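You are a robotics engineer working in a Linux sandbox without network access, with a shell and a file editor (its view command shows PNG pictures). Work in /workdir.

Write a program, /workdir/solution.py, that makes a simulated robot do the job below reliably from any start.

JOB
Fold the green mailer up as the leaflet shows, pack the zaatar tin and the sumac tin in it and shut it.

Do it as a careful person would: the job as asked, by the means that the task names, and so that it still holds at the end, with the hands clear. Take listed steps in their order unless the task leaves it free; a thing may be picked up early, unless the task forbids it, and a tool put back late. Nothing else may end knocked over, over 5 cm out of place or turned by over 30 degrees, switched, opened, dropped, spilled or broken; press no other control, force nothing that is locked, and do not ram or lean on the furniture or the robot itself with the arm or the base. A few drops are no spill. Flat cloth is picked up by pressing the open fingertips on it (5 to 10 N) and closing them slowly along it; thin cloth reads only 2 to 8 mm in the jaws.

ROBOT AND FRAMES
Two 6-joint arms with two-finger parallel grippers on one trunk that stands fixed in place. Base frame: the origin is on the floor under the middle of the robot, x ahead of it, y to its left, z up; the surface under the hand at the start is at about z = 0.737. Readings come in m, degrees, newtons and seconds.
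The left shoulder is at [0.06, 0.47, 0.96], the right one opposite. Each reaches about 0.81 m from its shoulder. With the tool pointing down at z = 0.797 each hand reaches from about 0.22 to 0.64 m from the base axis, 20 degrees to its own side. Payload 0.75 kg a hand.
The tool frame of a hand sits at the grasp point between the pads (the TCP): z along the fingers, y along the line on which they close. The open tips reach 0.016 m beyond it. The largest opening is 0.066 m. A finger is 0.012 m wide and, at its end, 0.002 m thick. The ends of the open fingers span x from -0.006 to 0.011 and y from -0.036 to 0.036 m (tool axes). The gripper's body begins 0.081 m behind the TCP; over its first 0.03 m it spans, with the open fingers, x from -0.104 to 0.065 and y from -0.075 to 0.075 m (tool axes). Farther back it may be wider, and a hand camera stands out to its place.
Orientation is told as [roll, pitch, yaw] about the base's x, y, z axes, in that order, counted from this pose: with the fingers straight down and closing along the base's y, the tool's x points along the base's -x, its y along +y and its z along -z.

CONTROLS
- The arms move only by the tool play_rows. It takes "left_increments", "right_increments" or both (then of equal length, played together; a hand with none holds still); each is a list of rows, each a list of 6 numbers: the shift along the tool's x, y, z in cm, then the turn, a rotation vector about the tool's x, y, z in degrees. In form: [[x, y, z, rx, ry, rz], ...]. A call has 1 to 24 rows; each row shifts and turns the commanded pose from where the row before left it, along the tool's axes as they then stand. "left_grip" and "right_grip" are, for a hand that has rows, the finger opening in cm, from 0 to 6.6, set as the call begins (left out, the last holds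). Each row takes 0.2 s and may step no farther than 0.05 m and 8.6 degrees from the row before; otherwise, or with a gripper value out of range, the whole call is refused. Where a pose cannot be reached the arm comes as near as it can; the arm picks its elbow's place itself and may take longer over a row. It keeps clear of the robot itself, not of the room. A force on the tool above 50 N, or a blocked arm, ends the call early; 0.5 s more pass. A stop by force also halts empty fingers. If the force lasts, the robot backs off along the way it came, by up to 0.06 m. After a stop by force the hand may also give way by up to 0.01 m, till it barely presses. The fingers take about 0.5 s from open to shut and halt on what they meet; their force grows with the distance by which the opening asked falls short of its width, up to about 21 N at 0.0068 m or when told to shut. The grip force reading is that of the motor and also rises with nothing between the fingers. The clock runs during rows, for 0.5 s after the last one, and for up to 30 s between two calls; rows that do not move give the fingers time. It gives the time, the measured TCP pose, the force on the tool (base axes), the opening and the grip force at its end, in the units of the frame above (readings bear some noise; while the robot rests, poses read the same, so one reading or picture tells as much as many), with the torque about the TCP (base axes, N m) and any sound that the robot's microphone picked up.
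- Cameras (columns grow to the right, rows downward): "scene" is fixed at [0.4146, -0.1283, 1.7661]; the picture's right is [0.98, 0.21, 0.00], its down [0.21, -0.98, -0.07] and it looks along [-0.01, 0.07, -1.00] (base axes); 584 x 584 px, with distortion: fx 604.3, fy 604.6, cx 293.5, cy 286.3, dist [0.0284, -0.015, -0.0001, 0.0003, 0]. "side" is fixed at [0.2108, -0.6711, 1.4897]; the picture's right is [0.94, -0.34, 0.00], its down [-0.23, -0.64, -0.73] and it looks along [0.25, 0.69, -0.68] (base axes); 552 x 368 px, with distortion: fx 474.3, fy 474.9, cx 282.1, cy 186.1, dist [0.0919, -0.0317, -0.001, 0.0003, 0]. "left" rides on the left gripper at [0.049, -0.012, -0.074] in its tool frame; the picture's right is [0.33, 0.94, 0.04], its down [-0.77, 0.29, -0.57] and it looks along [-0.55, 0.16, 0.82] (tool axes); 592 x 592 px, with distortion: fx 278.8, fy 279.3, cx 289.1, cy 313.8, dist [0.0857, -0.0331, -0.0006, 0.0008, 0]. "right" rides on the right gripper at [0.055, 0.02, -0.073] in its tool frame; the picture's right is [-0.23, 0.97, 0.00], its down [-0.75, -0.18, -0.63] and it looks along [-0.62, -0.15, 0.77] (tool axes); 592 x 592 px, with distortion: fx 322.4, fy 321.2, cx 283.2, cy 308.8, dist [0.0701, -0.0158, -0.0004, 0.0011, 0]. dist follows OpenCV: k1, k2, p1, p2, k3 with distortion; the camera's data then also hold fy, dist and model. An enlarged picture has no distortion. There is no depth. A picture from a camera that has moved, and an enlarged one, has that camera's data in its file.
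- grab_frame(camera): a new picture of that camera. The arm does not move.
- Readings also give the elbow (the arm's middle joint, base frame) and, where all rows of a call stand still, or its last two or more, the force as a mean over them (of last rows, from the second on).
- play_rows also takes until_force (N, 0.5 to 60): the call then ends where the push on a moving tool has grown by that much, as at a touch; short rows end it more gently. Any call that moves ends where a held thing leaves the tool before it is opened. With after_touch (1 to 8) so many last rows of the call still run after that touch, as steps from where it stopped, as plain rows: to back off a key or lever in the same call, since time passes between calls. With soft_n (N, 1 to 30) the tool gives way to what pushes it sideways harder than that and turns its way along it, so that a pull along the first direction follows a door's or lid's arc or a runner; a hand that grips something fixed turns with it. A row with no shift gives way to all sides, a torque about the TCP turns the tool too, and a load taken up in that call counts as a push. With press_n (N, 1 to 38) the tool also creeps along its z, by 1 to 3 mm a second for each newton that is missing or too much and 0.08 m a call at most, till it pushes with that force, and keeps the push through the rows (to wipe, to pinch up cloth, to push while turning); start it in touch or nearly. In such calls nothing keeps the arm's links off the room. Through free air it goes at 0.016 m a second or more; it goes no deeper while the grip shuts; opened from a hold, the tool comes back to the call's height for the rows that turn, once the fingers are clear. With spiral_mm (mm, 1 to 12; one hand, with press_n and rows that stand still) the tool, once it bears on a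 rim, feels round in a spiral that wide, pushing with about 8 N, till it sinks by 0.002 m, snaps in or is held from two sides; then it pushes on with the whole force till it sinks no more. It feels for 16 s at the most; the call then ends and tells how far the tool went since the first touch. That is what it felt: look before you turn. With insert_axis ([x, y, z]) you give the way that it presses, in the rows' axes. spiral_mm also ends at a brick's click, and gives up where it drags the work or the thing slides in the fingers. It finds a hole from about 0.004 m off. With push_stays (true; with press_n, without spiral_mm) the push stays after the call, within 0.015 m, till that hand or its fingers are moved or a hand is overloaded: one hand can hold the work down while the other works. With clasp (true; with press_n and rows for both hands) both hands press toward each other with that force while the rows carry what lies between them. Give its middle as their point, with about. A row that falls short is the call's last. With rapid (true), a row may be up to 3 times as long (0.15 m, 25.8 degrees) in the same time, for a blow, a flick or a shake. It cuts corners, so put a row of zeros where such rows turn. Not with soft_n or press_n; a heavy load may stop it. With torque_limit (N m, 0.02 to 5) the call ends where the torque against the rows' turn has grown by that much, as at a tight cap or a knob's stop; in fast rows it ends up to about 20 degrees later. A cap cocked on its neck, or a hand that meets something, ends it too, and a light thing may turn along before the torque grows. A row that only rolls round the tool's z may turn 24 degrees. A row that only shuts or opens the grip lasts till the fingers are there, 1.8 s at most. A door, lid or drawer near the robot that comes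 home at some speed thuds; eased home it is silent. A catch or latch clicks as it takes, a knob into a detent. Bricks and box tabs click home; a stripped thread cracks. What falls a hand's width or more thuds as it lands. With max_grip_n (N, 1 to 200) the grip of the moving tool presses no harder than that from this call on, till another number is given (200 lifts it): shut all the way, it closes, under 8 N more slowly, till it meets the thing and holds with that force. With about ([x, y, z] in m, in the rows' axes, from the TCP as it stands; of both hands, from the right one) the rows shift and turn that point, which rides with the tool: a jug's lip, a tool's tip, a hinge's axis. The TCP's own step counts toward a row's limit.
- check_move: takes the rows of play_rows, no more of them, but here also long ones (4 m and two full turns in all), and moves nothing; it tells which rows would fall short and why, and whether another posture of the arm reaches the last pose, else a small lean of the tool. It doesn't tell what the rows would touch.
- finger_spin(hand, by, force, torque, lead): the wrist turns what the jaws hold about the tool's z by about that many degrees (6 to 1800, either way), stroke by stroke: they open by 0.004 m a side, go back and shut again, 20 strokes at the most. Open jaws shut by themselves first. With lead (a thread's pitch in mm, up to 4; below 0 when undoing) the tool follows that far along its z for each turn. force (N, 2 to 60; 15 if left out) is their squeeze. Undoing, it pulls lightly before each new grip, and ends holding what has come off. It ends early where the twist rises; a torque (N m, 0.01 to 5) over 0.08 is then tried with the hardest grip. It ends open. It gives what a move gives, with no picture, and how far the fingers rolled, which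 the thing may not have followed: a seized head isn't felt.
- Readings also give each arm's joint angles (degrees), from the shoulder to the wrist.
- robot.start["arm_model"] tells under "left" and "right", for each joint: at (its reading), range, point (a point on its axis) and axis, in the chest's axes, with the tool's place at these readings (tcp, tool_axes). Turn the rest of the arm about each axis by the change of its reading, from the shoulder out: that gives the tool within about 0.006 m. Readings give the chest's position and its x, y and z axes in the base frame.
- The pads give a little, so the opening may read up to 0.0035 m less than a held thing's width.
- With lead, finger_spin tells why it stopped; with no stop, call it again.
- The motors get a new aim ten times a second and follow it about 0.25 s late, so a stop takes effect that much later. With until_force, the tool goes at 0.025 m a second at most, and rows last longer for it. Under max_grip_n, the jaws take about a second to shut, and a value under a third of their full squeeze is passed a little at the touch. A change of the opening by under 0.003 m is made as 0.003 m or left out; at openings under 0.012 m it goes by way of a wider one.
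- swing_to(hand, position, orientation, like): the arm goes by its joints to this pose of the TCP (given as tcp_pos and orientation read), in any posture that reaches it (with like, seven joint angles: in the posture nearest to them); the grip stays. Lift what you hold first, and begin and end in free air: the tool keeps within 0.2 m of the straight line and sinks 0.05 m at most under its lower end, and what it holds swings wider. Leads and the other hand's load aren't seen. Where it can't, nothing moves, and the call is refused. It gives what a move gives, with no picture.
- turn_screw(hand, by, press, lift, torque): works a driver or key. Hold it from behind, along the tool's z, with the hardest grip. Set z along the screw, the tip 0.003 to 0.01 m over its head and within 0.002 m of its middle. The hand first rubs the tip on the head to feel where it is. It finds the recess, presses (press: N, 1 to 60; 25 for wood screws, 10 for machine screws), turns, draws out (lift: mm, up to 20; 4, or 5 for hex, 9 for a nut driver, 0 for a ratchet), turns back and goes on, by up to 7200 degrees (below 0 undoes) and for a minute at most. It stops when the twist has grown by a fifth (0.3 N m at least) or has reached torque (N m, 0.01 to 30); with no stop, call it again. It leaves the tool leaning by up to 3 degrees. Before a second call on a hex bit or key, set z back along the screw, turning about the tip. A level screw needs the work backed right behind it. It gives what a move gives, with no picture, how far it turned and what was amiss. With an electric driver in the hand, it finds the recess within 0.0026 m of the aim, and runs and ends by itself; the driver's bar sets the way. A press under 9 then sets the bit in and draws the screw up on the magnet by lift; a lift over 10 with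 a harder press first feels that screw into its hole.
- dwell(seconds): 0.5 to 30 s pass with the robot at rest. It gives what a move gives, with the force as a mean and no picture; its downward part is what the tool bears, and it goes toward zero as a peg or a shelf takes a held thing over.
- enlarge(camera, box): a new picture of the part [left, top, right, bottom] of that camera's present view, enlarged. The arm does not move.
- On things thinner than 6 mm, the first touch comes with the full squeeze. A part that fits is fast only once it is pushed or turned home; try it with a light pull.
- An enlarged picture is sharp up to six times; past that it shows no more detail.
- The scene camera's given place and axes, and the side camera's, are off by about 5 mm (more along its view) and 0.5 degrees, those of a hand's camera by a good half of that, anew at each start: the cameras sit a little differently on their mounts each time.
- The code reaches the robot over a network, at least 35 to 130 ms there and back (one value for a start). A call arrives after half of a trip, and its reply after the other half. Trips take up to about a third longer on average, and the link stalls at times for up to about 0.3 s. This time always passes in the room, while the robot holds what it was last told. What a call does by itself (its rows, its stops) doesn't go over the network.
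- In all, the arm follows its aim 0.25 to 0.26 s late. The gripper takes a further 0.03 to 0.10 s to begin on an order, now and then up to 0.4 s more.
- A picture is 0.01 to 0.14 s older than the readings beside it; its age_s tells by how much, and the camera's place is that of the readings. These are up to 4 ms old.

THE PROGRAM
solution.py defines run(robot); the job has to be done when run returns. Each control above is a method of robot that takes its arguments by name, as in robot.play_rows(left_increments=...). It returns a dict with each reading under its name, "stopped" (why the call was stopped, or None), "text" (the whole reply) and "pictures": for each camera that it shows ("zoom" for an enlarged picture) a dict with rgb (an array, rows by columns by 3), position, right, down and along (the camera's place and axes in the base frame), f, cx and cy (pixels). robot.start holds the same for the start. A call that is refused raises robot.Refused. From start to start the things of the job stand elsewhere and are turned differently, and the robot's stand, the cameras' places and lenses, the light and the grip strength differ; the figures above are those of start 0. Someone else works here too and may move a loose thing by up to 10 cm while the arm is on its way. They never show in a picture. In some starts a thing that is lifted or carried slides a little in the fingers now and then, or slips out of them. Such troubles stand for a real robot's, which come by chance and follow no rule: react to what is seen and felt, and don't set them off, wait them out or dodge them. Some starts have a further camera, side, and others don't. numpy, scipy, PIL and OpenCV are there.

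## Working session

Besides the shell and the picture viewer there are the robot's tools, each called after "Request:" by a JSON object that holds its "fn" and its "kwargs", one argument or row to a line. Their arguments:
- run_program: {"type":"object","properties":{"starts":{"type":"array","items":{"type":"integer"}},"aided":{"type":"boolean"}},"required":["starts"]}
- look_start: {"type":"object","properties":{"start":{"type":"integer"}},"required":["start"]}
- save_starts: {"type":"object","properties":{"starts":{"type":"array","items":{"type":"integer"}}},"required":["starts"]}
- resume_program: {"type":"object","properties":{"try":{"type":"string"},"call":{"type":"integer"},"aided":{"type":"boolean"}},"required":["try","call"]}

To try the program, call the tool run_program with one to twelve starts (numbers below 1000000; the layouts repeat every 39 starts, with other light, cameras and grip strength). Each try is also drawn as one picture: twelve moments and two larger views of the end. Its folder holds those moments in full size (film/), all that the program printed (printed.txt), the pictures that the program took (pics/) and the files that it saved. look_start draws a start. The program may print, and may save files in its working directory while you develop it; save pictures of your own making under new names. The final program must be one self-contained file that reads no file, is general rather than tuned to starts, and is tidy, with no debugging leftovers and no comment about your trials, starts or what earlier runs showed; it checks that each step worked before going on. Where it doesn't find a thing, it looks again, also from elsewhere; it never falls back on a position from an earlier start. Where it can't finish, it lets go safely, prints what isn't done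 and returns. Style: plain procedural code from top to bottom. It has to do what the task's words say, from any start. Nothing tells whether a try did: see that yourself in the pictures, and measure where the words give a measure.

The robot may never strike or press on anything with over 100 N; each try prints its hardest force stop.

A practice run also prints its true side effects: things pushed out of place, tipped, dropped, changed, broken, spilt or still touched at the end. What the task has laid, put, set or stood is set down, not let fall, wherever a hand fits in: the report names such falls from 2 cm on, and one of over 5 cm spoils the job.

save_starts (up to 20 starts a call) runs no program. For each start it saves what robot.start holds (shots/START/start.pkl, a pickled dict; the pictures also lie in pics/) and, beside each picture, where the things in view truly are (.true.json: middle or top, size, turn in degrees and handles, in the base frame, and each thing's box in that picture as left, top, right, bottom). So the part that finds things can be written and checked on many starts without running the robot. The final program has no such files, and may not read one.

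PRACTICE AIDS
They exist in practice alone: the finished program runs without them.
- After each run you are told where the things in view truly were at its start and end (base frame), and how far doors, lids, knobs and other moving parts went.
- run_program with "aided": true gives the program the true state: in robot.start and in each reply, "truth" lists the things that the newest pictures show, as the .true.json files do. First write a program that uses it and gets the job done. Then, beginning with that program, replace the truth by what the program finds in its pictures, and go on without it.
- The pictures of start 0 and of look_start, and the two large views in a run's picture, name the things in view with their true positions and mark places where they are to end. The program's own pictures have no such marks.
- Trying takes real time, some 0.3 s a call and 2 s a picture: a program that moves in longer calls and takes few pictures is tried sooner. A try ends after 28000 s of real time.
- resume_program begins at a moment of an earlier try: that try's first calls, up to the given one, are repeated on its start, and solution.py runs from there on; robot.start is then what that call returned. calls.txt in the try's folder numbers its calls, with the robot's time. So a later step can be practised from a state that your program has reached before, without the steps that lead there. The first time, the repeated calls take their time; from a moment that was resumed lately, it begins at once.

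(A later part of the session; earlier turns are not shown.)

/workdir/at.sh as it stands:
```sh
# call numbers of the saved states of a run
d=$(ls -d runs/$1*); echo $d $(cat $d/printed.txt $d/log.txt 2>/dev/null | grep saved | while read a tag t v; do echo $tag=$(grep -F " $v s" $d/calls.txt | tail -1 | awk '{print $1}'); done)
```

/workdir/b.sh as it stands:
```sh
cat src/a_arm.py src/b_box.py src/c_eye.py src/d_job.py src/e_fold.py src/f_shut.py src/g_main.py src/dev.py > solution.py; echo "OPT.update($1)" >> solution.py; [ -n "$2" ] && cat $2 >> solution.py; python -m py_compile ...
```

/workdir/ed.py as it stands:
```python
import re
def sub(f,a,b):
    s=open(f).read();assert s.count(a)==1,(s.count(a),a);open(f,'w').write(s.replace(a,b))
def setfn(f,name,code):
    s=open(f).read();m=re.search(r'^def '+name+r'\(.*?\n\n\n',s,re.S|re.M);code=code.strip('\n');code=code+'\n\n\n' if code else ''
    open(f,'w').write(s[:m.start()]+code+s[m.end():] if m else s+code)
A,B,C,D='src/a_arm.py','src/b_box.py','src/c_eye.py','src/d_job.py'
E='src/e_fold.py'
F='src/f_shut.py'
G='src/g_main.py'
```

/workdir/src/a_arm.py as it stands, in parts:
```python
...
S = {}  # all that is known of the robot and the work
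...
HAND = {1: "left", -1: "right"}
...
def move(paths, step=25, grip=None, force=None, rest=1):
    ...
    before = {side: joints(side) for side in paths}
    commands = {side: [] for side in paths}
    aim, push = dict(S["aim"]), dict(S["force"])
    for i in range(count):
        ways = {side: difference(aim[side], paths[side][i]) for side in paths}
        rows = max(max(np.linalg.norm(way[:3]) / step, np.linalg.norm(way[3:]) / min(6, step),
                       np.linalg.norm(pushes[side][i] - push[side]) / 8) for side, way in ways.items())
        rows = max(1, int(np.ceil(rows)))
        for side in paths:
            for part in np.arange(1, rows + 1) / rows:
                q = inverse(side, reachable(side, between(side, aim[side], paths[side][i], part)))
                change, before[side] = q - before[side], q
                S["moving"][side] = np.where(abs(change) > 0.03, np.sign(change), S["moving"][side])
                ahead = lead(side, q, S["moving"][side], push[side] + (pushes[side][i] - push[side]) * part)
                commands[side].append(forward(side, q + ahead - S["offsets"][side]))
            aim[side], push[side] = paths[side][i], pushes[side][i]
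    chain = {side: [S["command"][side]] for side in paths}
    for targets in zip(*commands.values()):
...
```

Request:
{"fn": "resume_program", "kwargs": {
  "try": "090_start23",
  "call": 181,
  "aided": true
}}

```text
start 23: the program ran to its end; ended at 243 s after 79 calls; force stops 0; side effects: tin board was pushed out of place; picture: runs/091_start23/film.png
truly, at the start (base frame, m): green mailer middle [0.267, -0.259, 0.739], turned -118.0 degrees; zaatar tin middle [0.306, 0.048, 0.762], turned -79.0 degrees; green mailer inside top [0.27, -0.261, 0.741], turned -118.0 degrees; sumac tin middle [0.377, 0.065, 0.762], turned 155.0 degrees; narrow beech board middle [0.351, 0.053, 0.743], turned 120.0 degrees; green mailer left inner wall middle [0.352, -0.098, 0.739], turned to 0.0 degrees (shut 90.0, open 0.0); green mailer left front ear middle [0.246, -0.117, 0.739], turned to -0.0 degrees (shut 90.0, open 0.0); green mailer right lid wing middle [0.372, -0.43, 0.739], turned to 0.0 degrees (shut 90.0, open 0.0); green mailer right back ear middle [0.288, -0.402, 0.739], turned to 0.0 degrees (shut 90.0, open 0.0); green mailer left wall top middle [0.338, -0.125, 0.739], turned to 0.0 degrees (shut 90.0, open 0.0); green mailer left outer wall middle [0.323, -0.152, 0.739], turned to -0.0 degrees (shut 90.0, open 0.0); green mailer lid middle [0.418, -0.34, 0.739], turned to -0.0 degrees (shut 90.0, open 0.0); green mailer back wall middle [0.343, -0.3, 0.739], turned to -0.0 degrees (shut 90.0, open 0.0); green mailer right outer wall middle [0.21, -0.366, 0.739], turned to -0.0 degrees (shut 90.0, open 0.0); green mailer right wall top middle [0.196, -0.393, 0.739], turned to 0.0 degrees (shut 90.0, open 0.0); green mailer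 right inner wall middle [0.181, -0.42, 0.739], turned to 0.0 degrees (shut 90.0, open 0.0)
truly, at the end (base frame, m): green mailer middle [0.291, -0.028, 0.739], turned -91.0 degrees; zaatar tin middle [0.328, 0.297, 0.762], turned -107.0 degrees; green mailer inside top [0.295, -0.028, 0.741], turned -91.0 degrees; sumac tin middle [0.398, 0.278, 0.762], turned 127.0 degrees; green mailer left outer wall middle [0.293, 0.093, 0.739], turned to 0.0 degrees (shut 90.0, open 0.0); green mailer left front ear middle [0.208, 0.09, 0.739], turned to 0.0 degrees (shut 90.0, open 0.0); green mailer left wall top middle [0.294, 0.124, 0.739], turned to -0.1 degrees (shut 90.0, open 0.0); green mailer front wall middle [0.204, -0.026, 0.739], turned to 0.0 degrees (shut 90.0, open 0.0); green mailer left back ear middle [0.374, 0.086, 0.754], turned to 0.0 degrees (shut 90.0, open 0.0); green mailer right outer wall middle [0.288, -0.149, 0.739], turned to 0.0 degrees (shut 90.0, open 0.0); green mailer right wall top middle [0.287, -0.18, 0.739], turned to -0.1 degrees (shut 90.0, open 0.0); green mailer back wall middle [0.372, -0.03, 0.755], turned to 34.7 degrees (shut 90.0, open 0.0); green mailer right inner wall middle [0.287, -0.21, 0.739], turned to 0.1 degrees (shut 90.0, open 0.0); green mailer left inner wall middle [0.295, 0.154, 0.739], turned to 0.1 degrees (shut 90.0, open 0.0); green mailer right front ear middle [0.203, -0.142, 0.739], turned to 0.0 degrees (shut 90.0, open 0.0); green mailer right back ear middle [0.369, -0.146, 0.754], turned to 0.1 degrees (shut 90.0, open 0.0)
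truly, parts that move: green mailer left inner wall turns from 90 (shut) to 0 (open) degrees: 0 at the start, 0 to 0.2 on the way, 0.1 at the end; green mailer left front ear turns from 90 (shut) to 0 (open) degrees: -0 at the start, -0 to -0 on the way, 0 at the end; green mailer right lid wing turns from 90 (shut) to 0 (open) degrees: 0 at the start, 0 to 6.2 on the way, 1.4 at the end; green mailer right back ear turns from 90 (shut) to 0 (open) degrees: 0 at the start, 0 to 0.1 on the way, 0.1 at the end; green mailer left wall top turns from 90 (shut) to 0 (open) degrees: 0 at the start, -0.2 to 0 on the way, -0.1 at the end; green mailer left outer wall turns from 90 (shut) to 0 (open) degrees: -0 at the start, -0 to -0 on the way, 0 at the end; green mailer lid turns from 90 (shut) to 0 (open) degrees: -0 at the start, -1.7 to 13.6 on the way, 0.7 at the end; green mailer back wall turns from 90 (shut) to 0 (open) degrees: -0 at the start, -0 to 80.7 on the way, 34.7 at the end
sl [(14, -11), (15, -11)]
sl [(5, -13), (3, -13)]
sl [(5, -15), (3, -15)]
sl [(7, -17), (6, -17)]
sl [(7, -18), (7, -18)]
sl [(8, -20), (9, -19)]
slid Le[-5,-1,0]F[3,-2,8] Re[-3,-1,0]F[5,4,9] box[-34,1,4,0,0]
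L1 [-4, -2, 0] 56
L2 155
L3 150
('in', 5, -2, 0) box[-7,1,4,0,0]
top Re[-1,0,2]F[11,1,0] box[-8,1,4,-1,0] back=34 lid=14 wingR=6
L4 back=7 155
over Re[-1,2,5]F[7,5,-1] box[-9,1,4,0,0] back=81 lid=10 wingR=3
L5 back=36 195
```

```bash
cd /workdir && cat > tmp/e.py <<'E'
from ed import *
sub(A,'''        for side in paths:
            force[side][2] += np.clip(0.3 * (S["reply"][HAND[side] + "_wrist_force"][2] - newtons), -2, 6)''','''        for side in paths:  # a hand that begins to dig in is eased
            force[side][2] += np.clip(0.4 * (S["reply"][HAND[side] + "_wrist_force"][2] - newtons - 8), 0, 6)''')
E
PYTHONPATH=. python tmp/e.py; sh at.sh 090_start14; sh at.sh 090_start21; sh b.sh "stop=1,run='090_start14',first=10,last=10,talk=1"
```

```text
runs/090_start14 s1=155 s2=219 s3=268 s4=313 s5=394 s6=426 s7=473 s8=543 s9=654 s10=709
runs/090_start21 s1=88 s2=152 s3=201 s4=246 s5=327 s6=358 s7=422 s8=469 s9=575 s10=631 s11=697 s12=715 s13=752 s14=787 s15=883
```

Request:
{"fn": "resume_program", "kwargs": {
  "try": "090_start14",
  "call": 709,
  "aided": true
}}

```text
start 14: the program ran to its end; ended at 877 s after 76 calls; force stops 0; side effects: tin board was pushed out of place; parcel front is still touched; picture: runs/092_start14/film.png
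truly, at the start (base frame, m): green mailer middle [0.316, -0.231, 0.745], turned -84.0 degrees; zaatar tin middle [0.403, 0.087, 0.768], turned -52.0 degrees; green mailer inside top [0.32, -0.231, 0.746], turned -84.0 degrees; sumac tin middle [0.327, 0.116, 0.768], turned -46.0 degrees; narrow beech board middle [0.376, 0.086, 0.749], turned -95.0 degrees; green mailer right outer wall middle [0.329, -0.352, 0.745], turned to -0.0 degrees (shut 90.0, open 0.0); green mailer left inner wall middle [0.296, -0.05, 0.745], turned to 0.0 degrees (shut 90.0, open 0.0); green mailer right wall top middle [0.332, -0.382, 0.745], turned to 0.0 degrees (shut 90.0, open 0.0); green mailer right back ear middle [0.413, -0.338, 0.745], turned to 0.0 degrees (shut 90.0, open 0.0); green mailer right inner wall middle [0.335, -0.413, 0.745], turned to 0.0 degrees (shut 90.0, open 0.0); green mailer right front ear middle [0.244, -0.356, 0.745], turned to -0.0 degrees (shut 90.0, open 0.0); green mailer left wall top middle [0.3, -0.08, 0.745], turned to 0.0 degrees (shut 90.0, open 0.0); green mailer back wall middle [0.402, -0.222, 0.745], turned to -0.0 degrees (shut 90.0, open 0.0); green mailer front wall middle [0.23, -0.241, 0.745], turned to 0.0 degrees (shut 90.0, open 0.0); green mailer left back ear middle [0.388, -0.107, 0.745], turned to 0.0 degrees (shut 90.0, open 0.0); green mailer left outer wall middle [0.303, -0.111, 0.745], turned to -0.0 degrees (shut 90.0, open 0.0)
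truly, at the end (base frame, m): green mailer middle [0.382, -0.03, 0.745], turned -91.0 degrees; zaatar tin middle [0.404, 0.284, 0.768], turned -64.0 degrees; green mailer inside top [0.386, -0.03, 0.746], turned -91.0 degrees; sumac tin middle [0.335, 0.328, 0.768], turned -58.0 degrees; green mailer right front ear middle [0.348, -0.12, 0.771], turned to 89.5 degrees (shut 90.0, open 0.0); green mailer front wall middle [0.323, -0.03, 0.772], turned to 89.9 degrees (shut 90.0, open 0.0); green mailer right inner wall middle [0.381, -0.117, 0.773], turned to 87.4 degrees (shut 90.0, open 0.0); green mailer right wall top middle [0.381, -0.12, 0.8], turned to 91.9 degrees (shut 90.0, open 0.0); green mailer right outer wall middle [0.381, -0.124, 0.773], turned to 89.5 degrees (shut 90.0, open 0.0); green mailer right back ear middle [0.414, -0.121, 0.771], turned to 89.5 degrees (shut 90.0, open 0.0); green mailer left lid wing middle [0.443, 0.071, 0.859], turned to 0.0 degrees (shut 90.0, open 0.0); green mailer left wall top middle [0.383, 0.06, 0.8], turned to 91.0 degrees (shut 90.0, open 0.0); green mailer back wall middle [0.441, -0.031, 0.773], turned to 89.3 degrees (shut 90.0, open 0.0); green mailer right lid wing middle [0.44, -0.133, 0.859], turned to 1.3 degrees (shut 90.0, open 0.0); green mailer left outer wall middle [0.383, 0.063, 0.773], turned to 89.5 degrees (shut 90.0, open 0.0); green mailer lid middle [0.442, -0.031, 0.857], turned to 0.2 degrees (shut 90.0, open 0.0)
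truly, parts that move: green mailer right outer wall turns from 90 (shut) to 0 (open) degrees: -0 at the start, -0 to 91.7 on the way, 89.5 at the end; green mailer left inner wall turns from 90 (shut) to 0 (open) degrees: 0 at the start, 0 to 109.2 on the way, 88.3 at the end; green mailer right wall top turns from 90 (shut) to 0 (open) degrees: 0 at the start, -0.1 to 95.5 on the way, 91.9 at the end; green mailer right back ear turns from 90 (shut) to 0 (open) degrees: 0 at the start, -1.4 to 163.2 on the way, 89.5 at the end; green mailer right inner wall turns from 90 (shut) to 0 (open) degrees: 0 at the start, -0.2 to 109.1 on the way, 87.4 at the end; green mailer right front ear turns from 90 (shut) to 0 (open) degrees: -0 at the start, -0 to 172 on the way, 89.5 at the end; green mailer left wall top turns from 90 (shut) to 0 (open) degrees: 0 at the start, -0.3 to 99.6 on the way, 91 at the end; green mailer back wall turns from 90 (shut) to 0 (open) degrees: -0 at the start, -0 to 89.3 on the way, 89.3 at the end
L30 topL=9/37 innerL=26/5 fearL=86/90 135
laid Le[-2,-1,2]F[-5,6,4] box[0,1,-3,-1,0] outerL=90 topL=52 innerL=7
(12, np.float64(58.2)) Le[-14,-3,-8]F[-3,2,8]  outerL=89 topL=96 innerL=8
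(24, np.float64(57.6)) Le[-15,-1,-7]F[-4,5,26]  topL=98 innerL=7
(32, np.float64(57.5)) Le[-14,1,-5]F[-4,3,34] 
(39, np.float64(57.5)) Le[-14,1,-4]F[4,-4,41] 
L31 outerL=50? topL=47/55 innerL=12/5 115
level Le[-2,-2,3]F[-4,7,1] box[0,1,-3,0,0] outerL=90 topL=84 innerL=8
(40, 40) Le[-2,1,0]F[-4,6,4]  topL=99 innerL=15
(40, 40) Le[-2,1,-1]F[1,-2,5]  innerL=35
STOP Le[-2,6,-7]F[-2,3,-1] Re[0,-2,0]F[-1,0,0] box[-1,1,-3,1,0] innerL=51 stopped in row 4 (left hand): the held thing left the tool; the commanded pose is now the measured one
(32, 33) Le[-2,1,0]F[-2,3,5]  innerL=53
(24, 26) Le[-2,-1,3]F[2,-4,4]  innerL=59
(16, 23) Le[-2,-4,2]F[5,-8,-1]  outerL=89 topL=95 innerL=65
('shut', 22.4) Le[-2,-5,-1]F[7,-14,-7]  topL=93 innerL=69
('again', 14.3) Le[-2,-1,0]F[5,-6,-2] box[0,1,0,0,3] front=91 topL=72 innerL=101
('again', 8.6) Le[-1,1,-3]F[6,-8,-6] box[0,1,-1,0,2] front=90 outerL=90 innerL=109
(16, 0, 8.6, 8) Le[-1,2,-1]F[-2,5,18] box[0,1,-3,0,0] innerL=108
(27, 0, 8.8, 7) Le[-1,1,0]F[0,6,25] box[0,0,-3,0,0] topL=79 innerL=101
SOUND {'heard': 'click, click'}
(27, 6, 8.8, 5) Le[-1,1,-2]F[8,-9,11]  back=89 topL=81 innerL=99 heard: click, click
up Le[0,-2,2]F[1,0,-5] box[0,1,-2,0,1] innerL=98
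pressed Le[-2,0,-4]F[5,-8,16] box[0,1,-3,0,0] topL=91 innerL=90
L32 outerL=85/90 topL=86/91 innerL=103? ERR[-0.5  3.3 -0.8]t0 71
```

```bash
cd /workdir && sh b.sh "stop=1,run='090_start21',first=14,last=15,talk=0"
```

```text
(no output)
```

Request:
{"fn": "resume_program", "kwargs": {
  "try": "090_start21",
  "call": 787,
  "aided": true
}}

```text
start 21: the program ran to its end; ended at 1042 s after 108 calls; force stops 0; side effects: tin board was pushed out of place; picture: runs/093_start21/film.png
truly, at the start (base frame, m): green mailer middle [0.335, -0.129, 0.744], turned -82.0 degrees; zaatar tin middle [0.322, 0.227, 0.765], turned -87.0 degrees; green mailer inside top [0.339, -0.129, 0.745], turned -82.0 degrees; sumac tin middle [0.443, 0.224, 0.765], turned 115.0 degrees; green mailer front wall middle [0.25, -0.141, 0.744], turned to 0.0 degrees (shut 90.0, open 0.0); green mailer right outer wall middle [0.352, -0.249, 0.744], turned to -0.0 degrees (shut 90.0, open 0.0); green mailer back wall middle [0.421, -0.117, 0.744], turned to -0.0 degrees (shut 90.0, open 0.0); narrow beech board middle [0.383, 0.209, 0.747], turned -86.0 degrees; green mailer right front ear middle [0.267, -0.256, 0.744], turned to -0.0 degrees (shut 90.0, open 0.0); green mailer right wall top middle [0.357, -0.279, 0.744], turned to 0.0 degrees (shut 90.0, open 0.0); green mailer right back ear middle [0.436, -0.232, 0.744], turned to 0.0 degrees (shut 90.0, open 0.0); green mailer left outer wall middle [0.318, -0.009, 0.744], turned to -0.0 degrees (shut 90.0, open 0.0); green mailer left front ear middle [0.235, -0.026, 0.744], turned to -0.0 degrees (shut 90.0, open 0.0); green mailer right inner wall middle [0.361, -0.309, 0.744], turned to 0.0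 degrees (shut 90.0, open 0.0); green mailer left back ear middle [0.403, -0.002, 0.744], turned to 0.0 degrees (shut 90.0, open 0.0); green mailer left wall top middle [0.314, 0.021, 0.744], turned to 0.0 degrees (shut 90.0, open 0.0)
truly, at the end (base frame, m): green mailer middle [0.372, 0.009, 0.744], turned -91.0 degrees; zaatar tin middle [0.377, -0.032, 0.758], turned -154.0 degrees; green mailer inside top [0.376, 0.009, 0.745], turned -91.0 degrees; sumac tin middle [0.377, 0.047, 0.758], turned 49.0 degrees; green mailer left wall top middle [0.373, 0.099, 0.799], turned to 92.4 degrees (shut 90.0, open 0.0); green mailer right wall top middle [0.371, -0.082, 0.799], turned to 88.4 degrees (shut 90.0, open 0.0); green mailer right back ear middle [0.403, -0.082, 0.77], turned to 89.5 degrees (shut 90.0, open 0.0); green mailer left front ear middle [0.339, 0.099, 0.77], turned to 89.5 degrees (shut 90.0, open 0.0); green mailer left outer wall middle [0.373, 0.102, 0.772], turned to 89.5 degrees (shut 90.0, open 0.0); green mailer right lid wing middle [0.371, -0.074, 0.776], turned to 88.8 degrees (shut 90.0, open 0.0); green mailer left lid wing middle [0.373, 0.091, 0.776], turned to 88.8 degrees (shut 90.0, open 0.0); green mailer left inner wall middle [0.373, 0.095, 0.772], turned to 86.8 degrees (shut 90.0, open 0.0); green mailer right outer wall middle [0.371, -0.085, 0.772], turned to 89.5 degrees (shut 90.0, open 0.0); green mailer right inner wall middle [0.371, -0.078, 0.772], turned to 90.9 degrees (shut 90.0, open 0.0); green mailer left back ear middle [0.405, 0.098, 0.77], turned to 89.5 degrees (shut 90.0, open 0.0); green mailer back wall middle [0.43, 0.008, 0.772], turned to 91.1 degrees (shut 90.0, open 0.0)
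truly, parts that move: green mailer front wall turns from 90 (shut) to 0 (open) degrees: 0 at the start, 0 to 90.8 on the way, 89.2 at the end; green mailer right outer wall turns from 90 (shut) to 0 (open) degrees: -0 at the start, -0 to 92.2 on the way, 89.5 at the end; green mailer back wall turns from 90 (shut) to 0 (open) degrees: -0 at the start, -0 to 91.4 on the way, 91.1 at the end; green mailer right front ear turns from 90 (shut) to 0 (open) degrees: -0 at the start, -0 to 172 on the way, 89.5 at the end; green mailer right wall top turns from 90 (shut) to 0 (open) degrees: 0 at the start, -0.1 to 89.3 on the way, 88.4 at the end; green mailer right back ear turns from 90 (shut) to 0 (open) degrees: 0 at the start, 0 to 168.8 on the way, 89.5 at the end; green mailer left outer wall turns from 90 (shut) to 0 (open) degrees: -0 at the start, -0.9 to 90.5 on the way, 89.5 at the end; green mailer left front ear turns from 90 (shut) to 0 (open) degrees: -0 at the start, -0 to 172 on the way, 89.5 at the end
```

```bash
cd /workdir && cut -c1-130 runs/093_start21/log.txt
```

```text
L38 lid=9 tuck=3/-0 innerL=90/87 [-5, 5, -3] 72
L39 innerL=90/87 ERR[-3.5  2.1  0.1]t0 [2, -3, 1] 66
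('pinch', 1.8, 1.8) Le[2,0,3]F[1,0,7] Re[1,1,2]F[6,6,0] box[-1,4,2,0,0] wingL=-0 wingR=-0
(46, 98) Le[0,0,3]F[5,-6,3] Re[-1,1,1]F[-7,-7,2] box[0,2,2,1,0] lid=3 wingL=45 wingR=98
fork Le[2,0,0]F[-4,8,-1] Re[-1,0,0]F[2,3,3] box[-1,2,3,2,1] wingL=97 wingR=99
36 Le[-1,-1,1]F[0,0,3] Re[-5,-1,-4]F[3,3,9] box[-1,0,2,0,0] lid=38 tuck=-1 wingL=93
open Le[-1,0,-2]F[7,-7,-1] Re[1,1,2]F[0,-2,-5] box[2,-2,2,-1,0] back=91 lid=53 wingL=88 wingR=88
down Le[0,0,-4]F[1,-2,5]  lid=71
L40 lid=54 innerL=90/87 wingL=82/88 wingR=98/88 ERR[-2.3 -2.8  1. ]t0 [5, 0, -2] 59
twisted Le[5,4,-3]F[-1,1,4] Re[-3,2,4]F[-4,-2,3] box[5,4,5,1,3] lid=54 tuck=97
deep Le[-1,4,-4]F[2,-2,6] box[-3,2,2,2,0] lid=79 tuck=50
L41 lid=57 tuck=47? innerL=90/87 wingL=81/88 wingR=98/88 ERR[-3.3 -2.5  1.4]t0 [1, 3, 1] 92
L42 lid=58? tuck=45? innerL=90/87 wingL=81/88 wingR=98/88 ERR[-3.   2.5  0.8]t0 [0, -5, 1] 178
saved s15 t 1001.8
backed Le[-4,-2,4]F[-3,6,0] Re[0,0,0]F[10,7,-5] box[-4,4,2,1,0] lid=55
bent Le[2,-1,6]F[-9,8,2] Re[2,-5,-1]F[7,2,-5] box[4,3,2,-2,0] lid=54 tuck=117
low Le[2,5,-2]F[-2,0,3] Re[2,-3,0]F[-7,-6,3] box[4,5,2,-3,0] lid=71 tuck=111
in Le[2,5,-3]F[-6,7,4] Re[2,-3,0]F[-1,-2,4] 
home Le[6,5,-1]F[-5,9,18] box[2,5,2,-3,0] front=89 lid=91 tuck=88 wingL=89 wingR=89
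L43 lid=93? tuck=90? innerL=90/87 wingL=81/89 wingR=98/89 ERR[-2.8  3.4  0.4]t0 [6, 0, -4] 78
```

```bash
cd /workdir && sh b.sh "stop=3"
```

```text
(no output)
```

Request:
{"fn": "run_program", "kwargs": {
  "starts": [1,3,10,12,18,20,26,29,32,34,35,37],
  "aided": true
}}

```text
start 1: the program ran to its end; ended at 1257 s after 1220 calls; force stops 1, the hardest at 50 N; side effects: tin board was pushed out of place; picture: runs/094_start1/film.png
truly, at the start (base frame, m): green mailer middle [0.263, -0.118, 0.745], turned -92.0 degrees; zaatar tin middle [0.398, 0.187, 0.768], turned 45.0 degrees; green mailer inside top [0.267, -0.119, 0.746], turned -92.0 degrees; sumac tin middle [0.328, 0.2, 0.768], turned 21.0 degrees; green mailer back wall middle [0.35, -0.121, 0.745], turned to -0.0 degrees (shut 90.0, open 0.0); narrow beech board middle [0.36, 0.198, 0.749], turned -114.0 degrees; green mailer left back ear middle [0.351, -0.005, 0.745], turned to 0.0 degrees (shut 90.0, open 0.0); green mailer lid middle [0.435, -0.123, 0.745], turned to -0.0 degrees (shut 90.0, open 0.0); green mailer left outer wall middle [0.266, 0.003, 0.745], turned to -0.0 degrees (shut 90.0, open 0.0); green mailer left lid wing middle [0.439, -0.021, 0.745], turned to 0.0 degrees (shut 90.0, open 0.0); green mailer right back ear middle [0.345, -0.237, 0.745], turned to 0.0 degrees (shut 90.0, open 0.0); green mailer left wall top middle [0.267, 0.033, 0.745], turned to 0.0 degrees (shut 90.0, open 0.0); green mailer right lid wing middle [0.433, -0.225, 0.745], turned to 0.0 degrees (shut 90.0, open 0.0); green mailer right outer wall middle [0.26, -0.239, 0.745], turned to -0.0 degrees (shut 90.0, open 0.0); green mailer front wall middle [0.177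, -0.116, 0.745], turned to -0.0 degrees (shut 90.0, open 0.0); green mailer tuck flap middle [0.516, -0.125, 0.745], turned to -0.0 degrees (shut 90.0, open 0.0)
truly, at the end (base frame, m): green mailer middle [0.374, -0.015, 0.745], turned -90.0 degrees; zaatar tin middle [0.381, -0.053, 0.761], turned 17.0 degrees; green mailer inside top [0.378, -0.015, 0.746], turned -90.0 degrees; sumac tin middle [0.381, 0.02, 0.761], turned -6.0 degrees; green mailer left front ear middle [0.341, 0.075, 0.772], turned to 89.5 degrees (shut 90.0, open 0.0); green mailer left outer wall middle [0.375, 0.079, 0.773], turned to 89.5 degrees (shut 90.0, open 0.0); narrow beech board middle [0.425, 0.285, 0.749], turned -86.0 degrees; green mailer left inner wall middle [0.375, 0.072, 0.773], turned to 91.5 degrees (shut 90.0, open 0.0); green mailer left wall top middle [0.375, 0.076, 0.8], turned to 87.8 degrees (shut 90.0, open 0.0); green mailer left lid wing middle [0.374, 0.068, 0.778], turned to 88.8 degrees (shut 90.0, open 0.0); green mailer left back ear middle [0.407, 0.075, 0.771], turned to 89.5 degrees (shut 90.0, open 0.0); green mailer front wall middle [0.315, -0.015, 0.772], turned to 89.2 degrees (shut 90.0, open 0.0); green mailer tuck flap middle [0.318, -0.015, 0.771], turned to 88.5 degrees (shut 90.0, open 0.0); green mailer lid middle [0.375, -0.015, 0.798], turned to 91.1 degrees (shut 90.0, open 0.0); green mailer back wall middle [0.433, -0.015, 0.773], turned to 91.2 degrees (shut 90.0, open 0.0); green mailer right front ear middle [0.341, -0.105, 0.772], turned to 89.5 degrees (shut 90.0, open 0.0)
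truly, parts that move: green mailer back wall turns from 90 (shut) to 0 (open) degrees: -0 at the start, -0 to 92.3 on the way, 91.2 at the end; green mailer left back ear turns from 90 (shut) to 0 (open) degrees: 0 at the start, -1.3 to 162.8 on the way, 89.5 at the end; green mailer lid turns from 90 (shut) to 0 (open) degrees: -0 at the start, -2.1 to 91.1 on the way, 91.1 at the end; green mailer left outer wall turns from 90 (shut) to 0 (open) degrees: -0 at the start, -1.1 to 90.5 on the way, 89.5 at the end; green mailer left lid wing turns from 90 (shut) to 0 (open) degrees: 0 at the start, 0 to 102.9 on the way, 88.8 at the end; green mailer right back ear turns from 90 (shut) to 0 (open) degrees: 0 at the start, -1.4 to 165 on the way, 89.5 at the end; green mailer left wall top turns from 90 (shut) to 0 (open) degrees: 0 at the start, -0.3 to 93.2 on the way, 87.8 at the end; green mailer right lid wing turns from 90 (shut) to 0 (open) degrees: 0 at the start, -0.2 to 98.4 on the way, 88.8 at the end
FAIL t 1152.8 the board does not slide back put_board_back:1699
FAIL t 1238.2 the board does not slide back put_board_back:1699
FAIL t 1257.5 stopped in row 2 (left hand): the force on the tool passed its limit at 50 N (the readings are from after the  put_board_back:1698 slide_board:926 press_and_slide:893 slide:323

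start 3: the program ran to its end; ended at 1170 s after 1073 calls; force stops 0; side effects: tin board was pushed out of place; parcel front is still touched; picture: runs/094_start3/film.png
truly, at the start (base frame, m): green mailer middle [0.335, -0.135, 0.743], turned -94.0 degrees; zaatar tin middle [0.399, 0.18, 0.765], turned 32.0 degrees; green mailer inside top [0.339, -0.135, 0.744], turned -94.0 degrees; sumac tin middle [0.464, 0.149, 0.765], turned 82.0 degrees; green mailer right back ear middle [0.411, -0.257, 0.743], turned to 0.0 degrees (shut 90.0, open 0.0); green mailer back wall middle [0.422, -0.142, 0.743], turned to -0.0 degrees (shut 90.0, open 0.0); green mailer right outer wall middle [0.326, -0.256, 0.743], turned to -0.0 degrees (shut 90.0, open 0.0); green mailer right lid wing middle [0.5, -0.25, 0.743], turned to 0.0 degrees (shut 90.0, open 0.0); green mailer right wall top middle [0.324, -0.286, 0.743], turned to 0.0 degrees (shut 90.0, open 0.0); green mailer right inner wall middle [0.321, -0.317, 0.743], turned to 0.0 degrees (shut 90.0, open 0.0); green mailer lid middle [0.506, -0.148, 0.743], turned to -0.0 degrees (shut 90.0, open 0.0); green mailer left inner wall middle [0.349, 0.047, 0.743], turned to 0.0 degrees (shut 90.0, open 0.0); green mailer right front ear middle [0.241, -0.244, 0.743], turned to -0.0 degrees (shut 90.0, open 0.0); green mailer left wall top middle [0.347, 0.016, 0.743], turned to 0.0 degrees (shut 90.0, open 0.0); narrow beech board middle [0.435, 0.166, 0.747], turned 59.0 degrees; green mailer front wall middle [0.249, -0.128, 0.743], turned to 0.0 degrees (shut 90.0, open 0.0)
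truly, at the end (base frame, m): green mailer middle [0.379, -0.043, 0.743], turned -89.0 degrees; green mailer inside top [0.383, -0.043, 0.744], turned -89.0 degrees; sumac tin middle [0.453, 0.304, 0.765], turned 91.0 degrees; green mailer front wall middle [0.32, -0.043, 0.77], turned to 89.5 degrees (shut 90.0, open 0.0); green mailer right inner wall middle [0.38, -0.129, 0.771], turned to 86.6 degrees (shut 90.0, open 0.0); green mailer right wall top middle [0.38, -0.133, 0.798], turned to 92.7 degrees (shut 90.0, open 0.0); green mailer right outer wall middle [0.38, -0.136, 0.771], turned to 89.5 degrees (shut 90.0, open 0.0); green mailer right back ear middle [0.413, -0.132, 0.77], turned to 89.5 degrees (shut 90.0, open 0.0); green mailer left lid wing middle [0.439, 0.06, 0.857], turned to 0.0 degrees (shut 90.0, open 0.0); green mailer back wall middle [0.439, -0.042, 0.771], turned to 88.8 degrees (shut 90.0, open 0.0); green mailer right lid wing middle [0.441, -0.144, 0.857], turned to 1.2 degrees (shut 90.0, open 0.0); green mailer left front ear middle [0.345, 0.047, 0.769], turned to 90.5 degrees (shut 90.0, open 0.0); green mailer lid middle [0.44, -0.042, 0.855], turned to 0.2 degrees (shut 90.0, open 0.0); green mailer tuck flap middle [0.441, -0.042, 0.937], turned to -0.0 degrees (shut 90.0, open 0.0); green mailer left back ear middle [0.412, 0.05, 0.77], turned to 84.4 degrees (shut 90.0, open 0.0); green mailer left outer wall middle [0.378, 0.078, 0.743], turned to -0.0 degrees (shut 90.0, open 0.0)
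truly, parts that move: green mailer right back ear turns from 90 (shut) to 0 (open) degrees: 0 at the start, -1.3 to 165.9 on the way, 89.5 at the end; green mailer back wall turns from 90 (shut) to 0 (open) degrees: -0 at the start, -0 to 92.3 on the way, 88.8 at the end; green mailer right outer wall turns from 90 (shut) to 0 (open) degrees: -0 at the start, -0 to 94.4 on the way, 89.5 at the end; green mailer right lid wing turns from 90 (shut) to 0 (open) degrees: 0 at the start, 0 to 6.8 on the way, 1.2 at the end; green mailer right wall top turns from 90 (shut) to 0 (open) degrees: 0 at the start, -0.1 to 92.7 on the way, 92.7 at the end; green mailer right inner wall turns from 90 (shut) to 0 (open) degrees: 0 at the start, 0 to 109.4 on the way, 86.6 at the end; green mailer lid turns from 90 (shut) to 0 (open) degrees: -0 at the start, -0.2 to 13.7 on the way, 0.2 at the end; green mailer left inner wall turns from 90 (shut) to 0 (open) degrees: 0 at the start, 0 to 1 on the way, 0.6 at the end
FAIL t 828.8 the card does not come off the table lift_side_wall:1596 lift_panel:1517
FAIL t 998.3 the card does not come off the table lift_side_wall:1596 lift_panel:1517
FAIL t 1168.6 the card does not come off the table lift_side_wall:1596 lift_panel:1517

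start 10: the program ran to its end; ended at 1181 s after 1009 calls; force stops 0; side effects: none; picture: runs/094_start10/film.png
truly, at the start (base frame, m): green mailer middle [0.312, -0.228, 0.734], turned -87.0 degrees; zaatar tin middle [0.421, 0.118, 0.756], turned -76.0 degrees; green mailer inside top [0.316, -0.228, 0.735], turned -87.0 degrees; sumac tin middle [0.31, 0.145, 0.756], turned 32.0 degrees; green mailer back wall middle [0.398, -0.224, 0.734], turned to -0.0 degrees (shut 90.0, open 0.0); green mailer right back ear middle [0.403, -0.34, 0.734], turned to 0.0 degrees (shut 90.0, open 0.0); green mailer right outer wall middle [0.318, -0.349, 0.734], turned to -0.0 degrees (shut 90.0, open 0.0); narrow beech board middle [0.365, 0.133, 0.737], turned -118.0 degrees; green mailer lid middle [0.483, -0.219, 0.734], turned to -0.0 degrees (shut 90.0, open 0.0); green mailer right wall top middle [0.32, -0.38, 0.734], turned to 0.0 degrees (shut 90.0, open 0.0); green mailer right lid wing middle [0.49, -0.321, 0.734], turned to 0.0 degrees (shut 90.0, open 0.0); green mailer left inner wall middle [0.302, -0.047, 0.734], turned to 0.0 degrees (shut 90.0, open 0.0); green mailer front wall middle [0.226, -0.233, 0.734], turned to 0.0 degrees (shut 90.0, open 0.0); green mailer left back ear middle [0.391, -0.108, 0.734], turned to 0.0 degrees (shut 90.0, open 0.0); green mailer right inner wall middle [0.321, -0.41, 0.734], turned to 0.0 degrees (shut 90.0, open 0.0); green mailer right front ear middle [0.233, -0.349, 0.734], turned to -0.0 degrees (shut 90.0, open 0.0)
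truly, at the end (base frame, m): green mailer middle [0.365, -0.099, 0.734], turned -91.0 degrees; zaatar tin middle [0.371, -0.137, 0.749], turned -139.0 degrees; green mailer inside top [0.369, -0.099, 0.735], turned -91.0 degrees; sumac tin middle [0.375, -0.061, 0.749], turned -33.0 degrees; green mailer right wall top middle [0.363, -0.189, 0.789], turned to 90.1 degrees (shut 90.0, open 0.0); green mailer right outer wall middle [0.363, -0.192, 0.762], turned to 89.5 degrees (shut 90.0, open 0.0); green mailer right front ear middle [0.329, -0.188, 0.76], turned to 89.5 degrees (shut 90.0, open 0.0); green mailer right lid wing middle [0.363, -0.181, 0.766], turned to 88.8 degrees (shut 90.0, open 0.0); green mailer right inner wall middle [0.363, -0.185, 0.762], turned to 89.1 degrees (shut 90.0, open 0.0); green mailer right back ear middle [0.395, -0.19, 0.76], turned to 89.5 degrees (shut 90.0, open 0.0); green mailer lid middle [0.365, -0.099, 0.787], turned to 91.1 degrees (shut 90.0, open 0.0); narrow beech board middle [0.361, 0.137, 0.737], turned -118.0 degrees; green mailer front wall middle [0.305, -0.098, 0.761], turned to 89.3 degrees (shut 90.0, open 0.0); green mailer tuck flap middle [0.308, -0.098, 0.76], turned to 88.4 degrees (shut 90.0, open 0.0); green mailer back wall middle [0.423, -0.1, 0.762], turned to 91.1 degrees (shut 90.0, open 0.0); mailer leaflet middle [0.704, -0.265, 0.865], turned -95.0 degrees
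truly, parts that move: green mailer back wall turns from 90 (shut) to 0 (open) degrees: -0 at the start, -0 to 92.3 on the way, 91.1 at the end; green mailer right back ear turns from 90 (shut) to 0 (open) degrees: 0 at the start, -1.4 to 166.4 on the way, 89.5 at the end; green mailer right outer wall turns from 90 (shut) to 0 (open) degrees: -0 at the start, -0 to 94.4 on the way, 89.5 at the end; green mailer lid turns from 90 (shut) to 0 (open) degrees: -0 at the start, -2.1 to 91.1 on the way, 91.1 at the end; green mailer right wall top turns from 90 (shut) to 0 (open) degrees: 0 at the start, -0.1 to 92.1 on the way, 90.1 at the end; green mailer right lid wing turns from 90 (shut) to 0 (open) degrees: 0 at the start, -0.9 to 99 on the way, 88.8 at the end; green mailer left inner wall turns from 90 (shut) to 0 (open) degrees: 0 at the start, 0 to 109.8 on the way, 88.1 at the end; green mailer front wall turns from 90 (shut) to 0 (open) degrees: 0 at the start, 0 to 90.4 on the way, 89.3 at the end

start 12: the program ran to its end; ended at 1199 s after 1065 calls; force stops 0; side effects: none; picture: runs/094_start12/film.png
truly, at the start (base frame, m): green mailer middle [0.337, -0.21, 0.748], turned -100.0 degrees; zaatar tin middle [0.388, 0.109, 0.769], turned 123.0 degrees; green mailer inside top [0.341, -0.211, 0.749], turned -100.0 degrees; sumac tin middle [0.289, 0.133, 0.769], turned 161.0 degrees; narrow beech board middle [0.329, 0.125, 0.751], turned -93.0 degrees; green mailer left inner wall middle [0.369, -0.031, 0.748], turned to 0.0 degrees (shut 90.0, open 0.0); green mailer left wall top middle [0.364, -0.061, 0.748], turned to 0.0 degrees (shut 90.0, open 0.0); green mailer left outer wall middle [0.359, -0.091, 0.748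], turned to -0.0 degrees (shut 90.0, open 0.0); green mailer left front ear middle [0.274, -0.081, 0.748], turned to -0.0 degrees (shut 90.0, open 0.0); green mailer back wall middle [0.422, -0.226, 0.748], turned to -0.0 degrees (shut 90.0, open 0.0); green mailer left back ear middle [0.441, -0.112, 0.748], turned to 0.0 degrees (shut 90.0, open 0.0); green mailer right outer wall middle [0.315, -0.329, 0.748], turned to -0.0 degrees (shut 90.0, open 0.0); green mailer front wall middle [0.252, -0.195, 0.748], turned to 0.0 degrees (shut 90.0, open 0.0); green mailer right back ear middle [0.4, -0.34, 0.748], turned to 0.0 degrees (shut 90.0, open 0.0); green mailer right wall top middle [0.31, -0.36, 0.748], turned to 0.0 degrees (shut 90.0, open 0.0); green mailer lid middle [0.506, -0.241, 0.748], turned to -0.0 degrees (shut 90.0, open 0.0)
truly, at the end (base frame, m): green mailer middle [0.389, -0.069, 0.748], turned -93.0 degrees; green mailer inside top [0.393, -0.069, 0.749], turned -93.0 degrees; green mailer right wall top middle [0.385, -0.159, 0.803], turned to 87.2 degrees (shut 90.0, open 0.0); green mailer right outer wall middle [0.385, -0.162, 0.775], turned to 89.5 degrees (shut 90.0, open 0.0); green mailer right inner wall middle [0.385, -0.155, 0.776], turned to 92.1 degrees (shut 90.0, open 0.0); green mailer right lid wing middle [0.385, -0.151, 0.78], turned to 88.8 degrees (shut 90.0, open 0.0); narrow beech board middle [0.32, 0.114, 0.751], turned -93.0 degrees; green mailer lid middle [0.39, -0.069, 0.8], turned to 91.2 degrees (shut 90.0, open 0.0); green mailer front wall middle [0.33, -0.066, 0.775], turned to 89.3 degrees (shut 90.0, open 0.0); green mailer tuck flap middle [0.333, -0.066, 0.774], turned to 88.3 degrees (shut 90.0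, open 0.0); green mailer back wall middle [0.448, -0.072, 0.775], turned to 91.1 degrees (shut 90.0, open 0.0); green mailer left wall top middle [0.394, 0.021, 0.802], turned to 94.0 degrees (shut 90.0, open 0.0); tumbler middle [0.65, 0.218, 0.792], turned -91.0 degrees; green mailer left outer wall middle [0.394, 0.024, 0.775], turned to 89.5 degrees (shut 90.0, open 0.0); green mailer left inner wall middle [0.394, 0.017, 0.775], turned to 85.3 degrees (shut 90.0, open 0.0); green mailer left lid wing middle [0.393, 0.013, 0.78], turned to 88.8 degrees (shut 90.0, open 0.0)
truly, parts that move: green mailer left inner wall turns from 90 (shut) to 0 (open) degrees: 0 at the start, 0 to 109 on the way, 85.3 at the end; green mailer left wall top turns from 90 (shut) to 0 (open) degrees: 0 at the start, -0.3 to 99.3 on the way, 94 at the end; green mailer left outer wall turns from 90 (shut) to 0 (open) degrees: -0 at the start, -1.4 to 90.5 on the way, 89.5 at the end; green mailer left front ear turns from 90 (shut) to 0 (open) degrees: -0 at the start, -0 to 172 on the way, 89.5 at the end; green mailer back wall turns from 90 (shut) to 0 (open) degrees: -0 at the start, -0 to 92.3 on the way, 91.1 at the end; green mailer left back ear turns from 90 (shut) to 0 (open) degrees: 0 at the start, -1 to 165 on the way, 89.5 at the end; green mailer right outer wall turns from 90 (shut) to 0 (open) degrees: -0 at the start, -0 to 91.7 on the way, 89.5 at the end; green mailer front wall turns from 90 (shut) to 0 (open) degrees: 0 at the start, 0 to 90.2 on the way, 89.3 at the end
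FAIL t 1006.7 the lid does not stay half shut fold_lid:1654

start 18: the program ran to its end; ended at 1361 s after 1215 calls; force stops 0; side effects: none; picture: runs/094_start18/film.png
truly, at the start (base frame, m): green mailer middle [0.299, -0.174, 0.743], turned -73.0 degrees; zaatar tin middle [0.313, 0.095, 0.765], turned -93.0 degrees; green mailer inside top [0.303, -0.172, 0.745], turned -73.0 degrees; sumac tin middle [0.377, 0.143, 0.765], turned -155.0 degrees; narrow beech board middle [0.35, 0.128, 0.747], turned -73.0 degrees; green mailer right outer wall middle [0.334, -0.289, 0.743], turned to -0.0 degrees (shut 90.0, open 0.0); green mailer right back ear middle [0.414, -0.26, 0.743], turned to 0.0 degrees (shut 90.0, open 0.0); green mailer right wall top middle [0.343, -0.319, 0.743], turned to 0.0 degrees (shut 90.0, open 0.0); green mailer right inner wall middle [0.352, -0.348, 0.743], turned to 0.0 degrees (shut 90.0, open 0.0); green mailer back wall middle [0.382, -0.148, 0.743], turned to -0.0 degrees (shut 90.0, open 0.0); green mailer right front ear middle [0.251, -0.309, 0.743], turned to -0.0 degrees (shut 90.0, open 0.0); green mailer right lid wing middle [0.494, -0.221, 0.743], turned to 0.0 degrees (shut 90.0, open 0.0); green mailer left inner wall middle [0.246, 0.001, 0.743], turned to 0.0 degrees (shut 90.0, open 0.0); green mailer left back ear middle [0.347, -0.038, 0.743], turned to 0.0 degrees (shut 90.0, open 0.0); green mailer left wall top middle [0.255, -0.028, 0.743], turned to 0.0 degrees (shut 90.0, open 0.0); green mailer front wall middle [0.217, -0.199, 0.743], turned to 0.0 degrees (shut 90.0, open 0.0)
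truly, at the end (base frame, m): green mailer middle [0.383, -0.09, 0.743], turned -91.0 degrees; zaatar tin middle [0.387, -0.111, 0.758], turned -150.0 degrees; green mailer inside top [0.387, -0.09, 0.745], turned -91.0 degrees; sumac tin middle [0.387, -0.04, 0.758], turned 146.0 degrees; green mailer right wall top middle [0.382, -0.18, 0.798], turned to 89.4 degrees (shut 90.0, open 0.0); green mailer right front ear middle [0.349, -0.179, 0.77], turned to 89.5 degrees (shut 90.0, open 0.0); green mailer right outer wall middle [0.382, -0.183, 0.771], turned to 89.5 degrees (shut 90.0, open 0.0); green mailer right lid wing middle [0.382, -0.172, 0.776], turned to 88.8 degrees (shut 90.0, open 0.0); green mailer right inner wall middle [0.382, -0.176, 0.771], turned to 89.9 degrees (shut 90.0, open 0.0); green mailer right back ear middle [0.415, -0.18, 0.769], turned to 89.5 degrees (shut 90.0, open 0.0); narrow beech board middle [0.356, 0.136, 0.747], turned -68.0 degrees; green mailer lid middle [0.384, -0.09, 0.796], turned to 91.2 degrees (shut 90.0, open 0.0); green mailer front wall middle [0.324, -0.089, 0.771], turned to 89.3 degrees (shut 90.0, open 0.0); green mailer tuck flap middle [0.327, -0.089, 0.77], turned to 88.3 degrees (shut 90.0, open 0.0); green mailer back wall middle [0.442, -0.09, 0.771], turned to 91.0 degrees (shut 90.0, open 0.0); green mailer left wall top middle [0.385, 0.001, 0.799], turned to 88.9 degrees (shut 90.0, open 0.0)
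truly, parts that move: green mailer right outer wall turns from 90 (shut) to 0 (open) degrees: -0 at the start, -0.1 to 92.2 on the way, 89.5 at the end; green mailer right back ear turns from 90 (shut) to 0 (open) degrees: 0 at the start, -1.2 to 172 on the way, 89.5 at the end; green mailer right wall top turns from 90 (shut) to 0 (open) degrees: 0 at the start, -0.3 to 91.7 on the way, 89.4 at the end; green mailer right inner wall turns from 90 (shut) to 0 (open) degrees: 0 at the start, 0 to 110.7 on the way, 89.9 at the end; green mailer back wall turns from 90 (shut) to 0 (open) degrees: -0 at the start, -0 to 92.3 on the way, 91 at the end; green mailer right front ear turns from 90 (shut) to 0 (open) degrees: -0 at the start, -0 to 172 on the way, 89.5 at the end; green mailer right lid wing turns from 90 (shut) to 0 (open) degrees: 0 at the start, 0 to 101.5 on the way, 88.8 at the end; green mailer left inner wall turns from 90 (shut) to 0 (open) degrees: 0 at the start, 0 to 109.4 on the way, 90.4 at the end
FAIL t 170.4 the blank does not slide to its place make_room:996

start 20: the program ran to its end; ended at 1462 s after 1367 calls; force stops 0; side effects: none; picture: runs/094_start20/film.png
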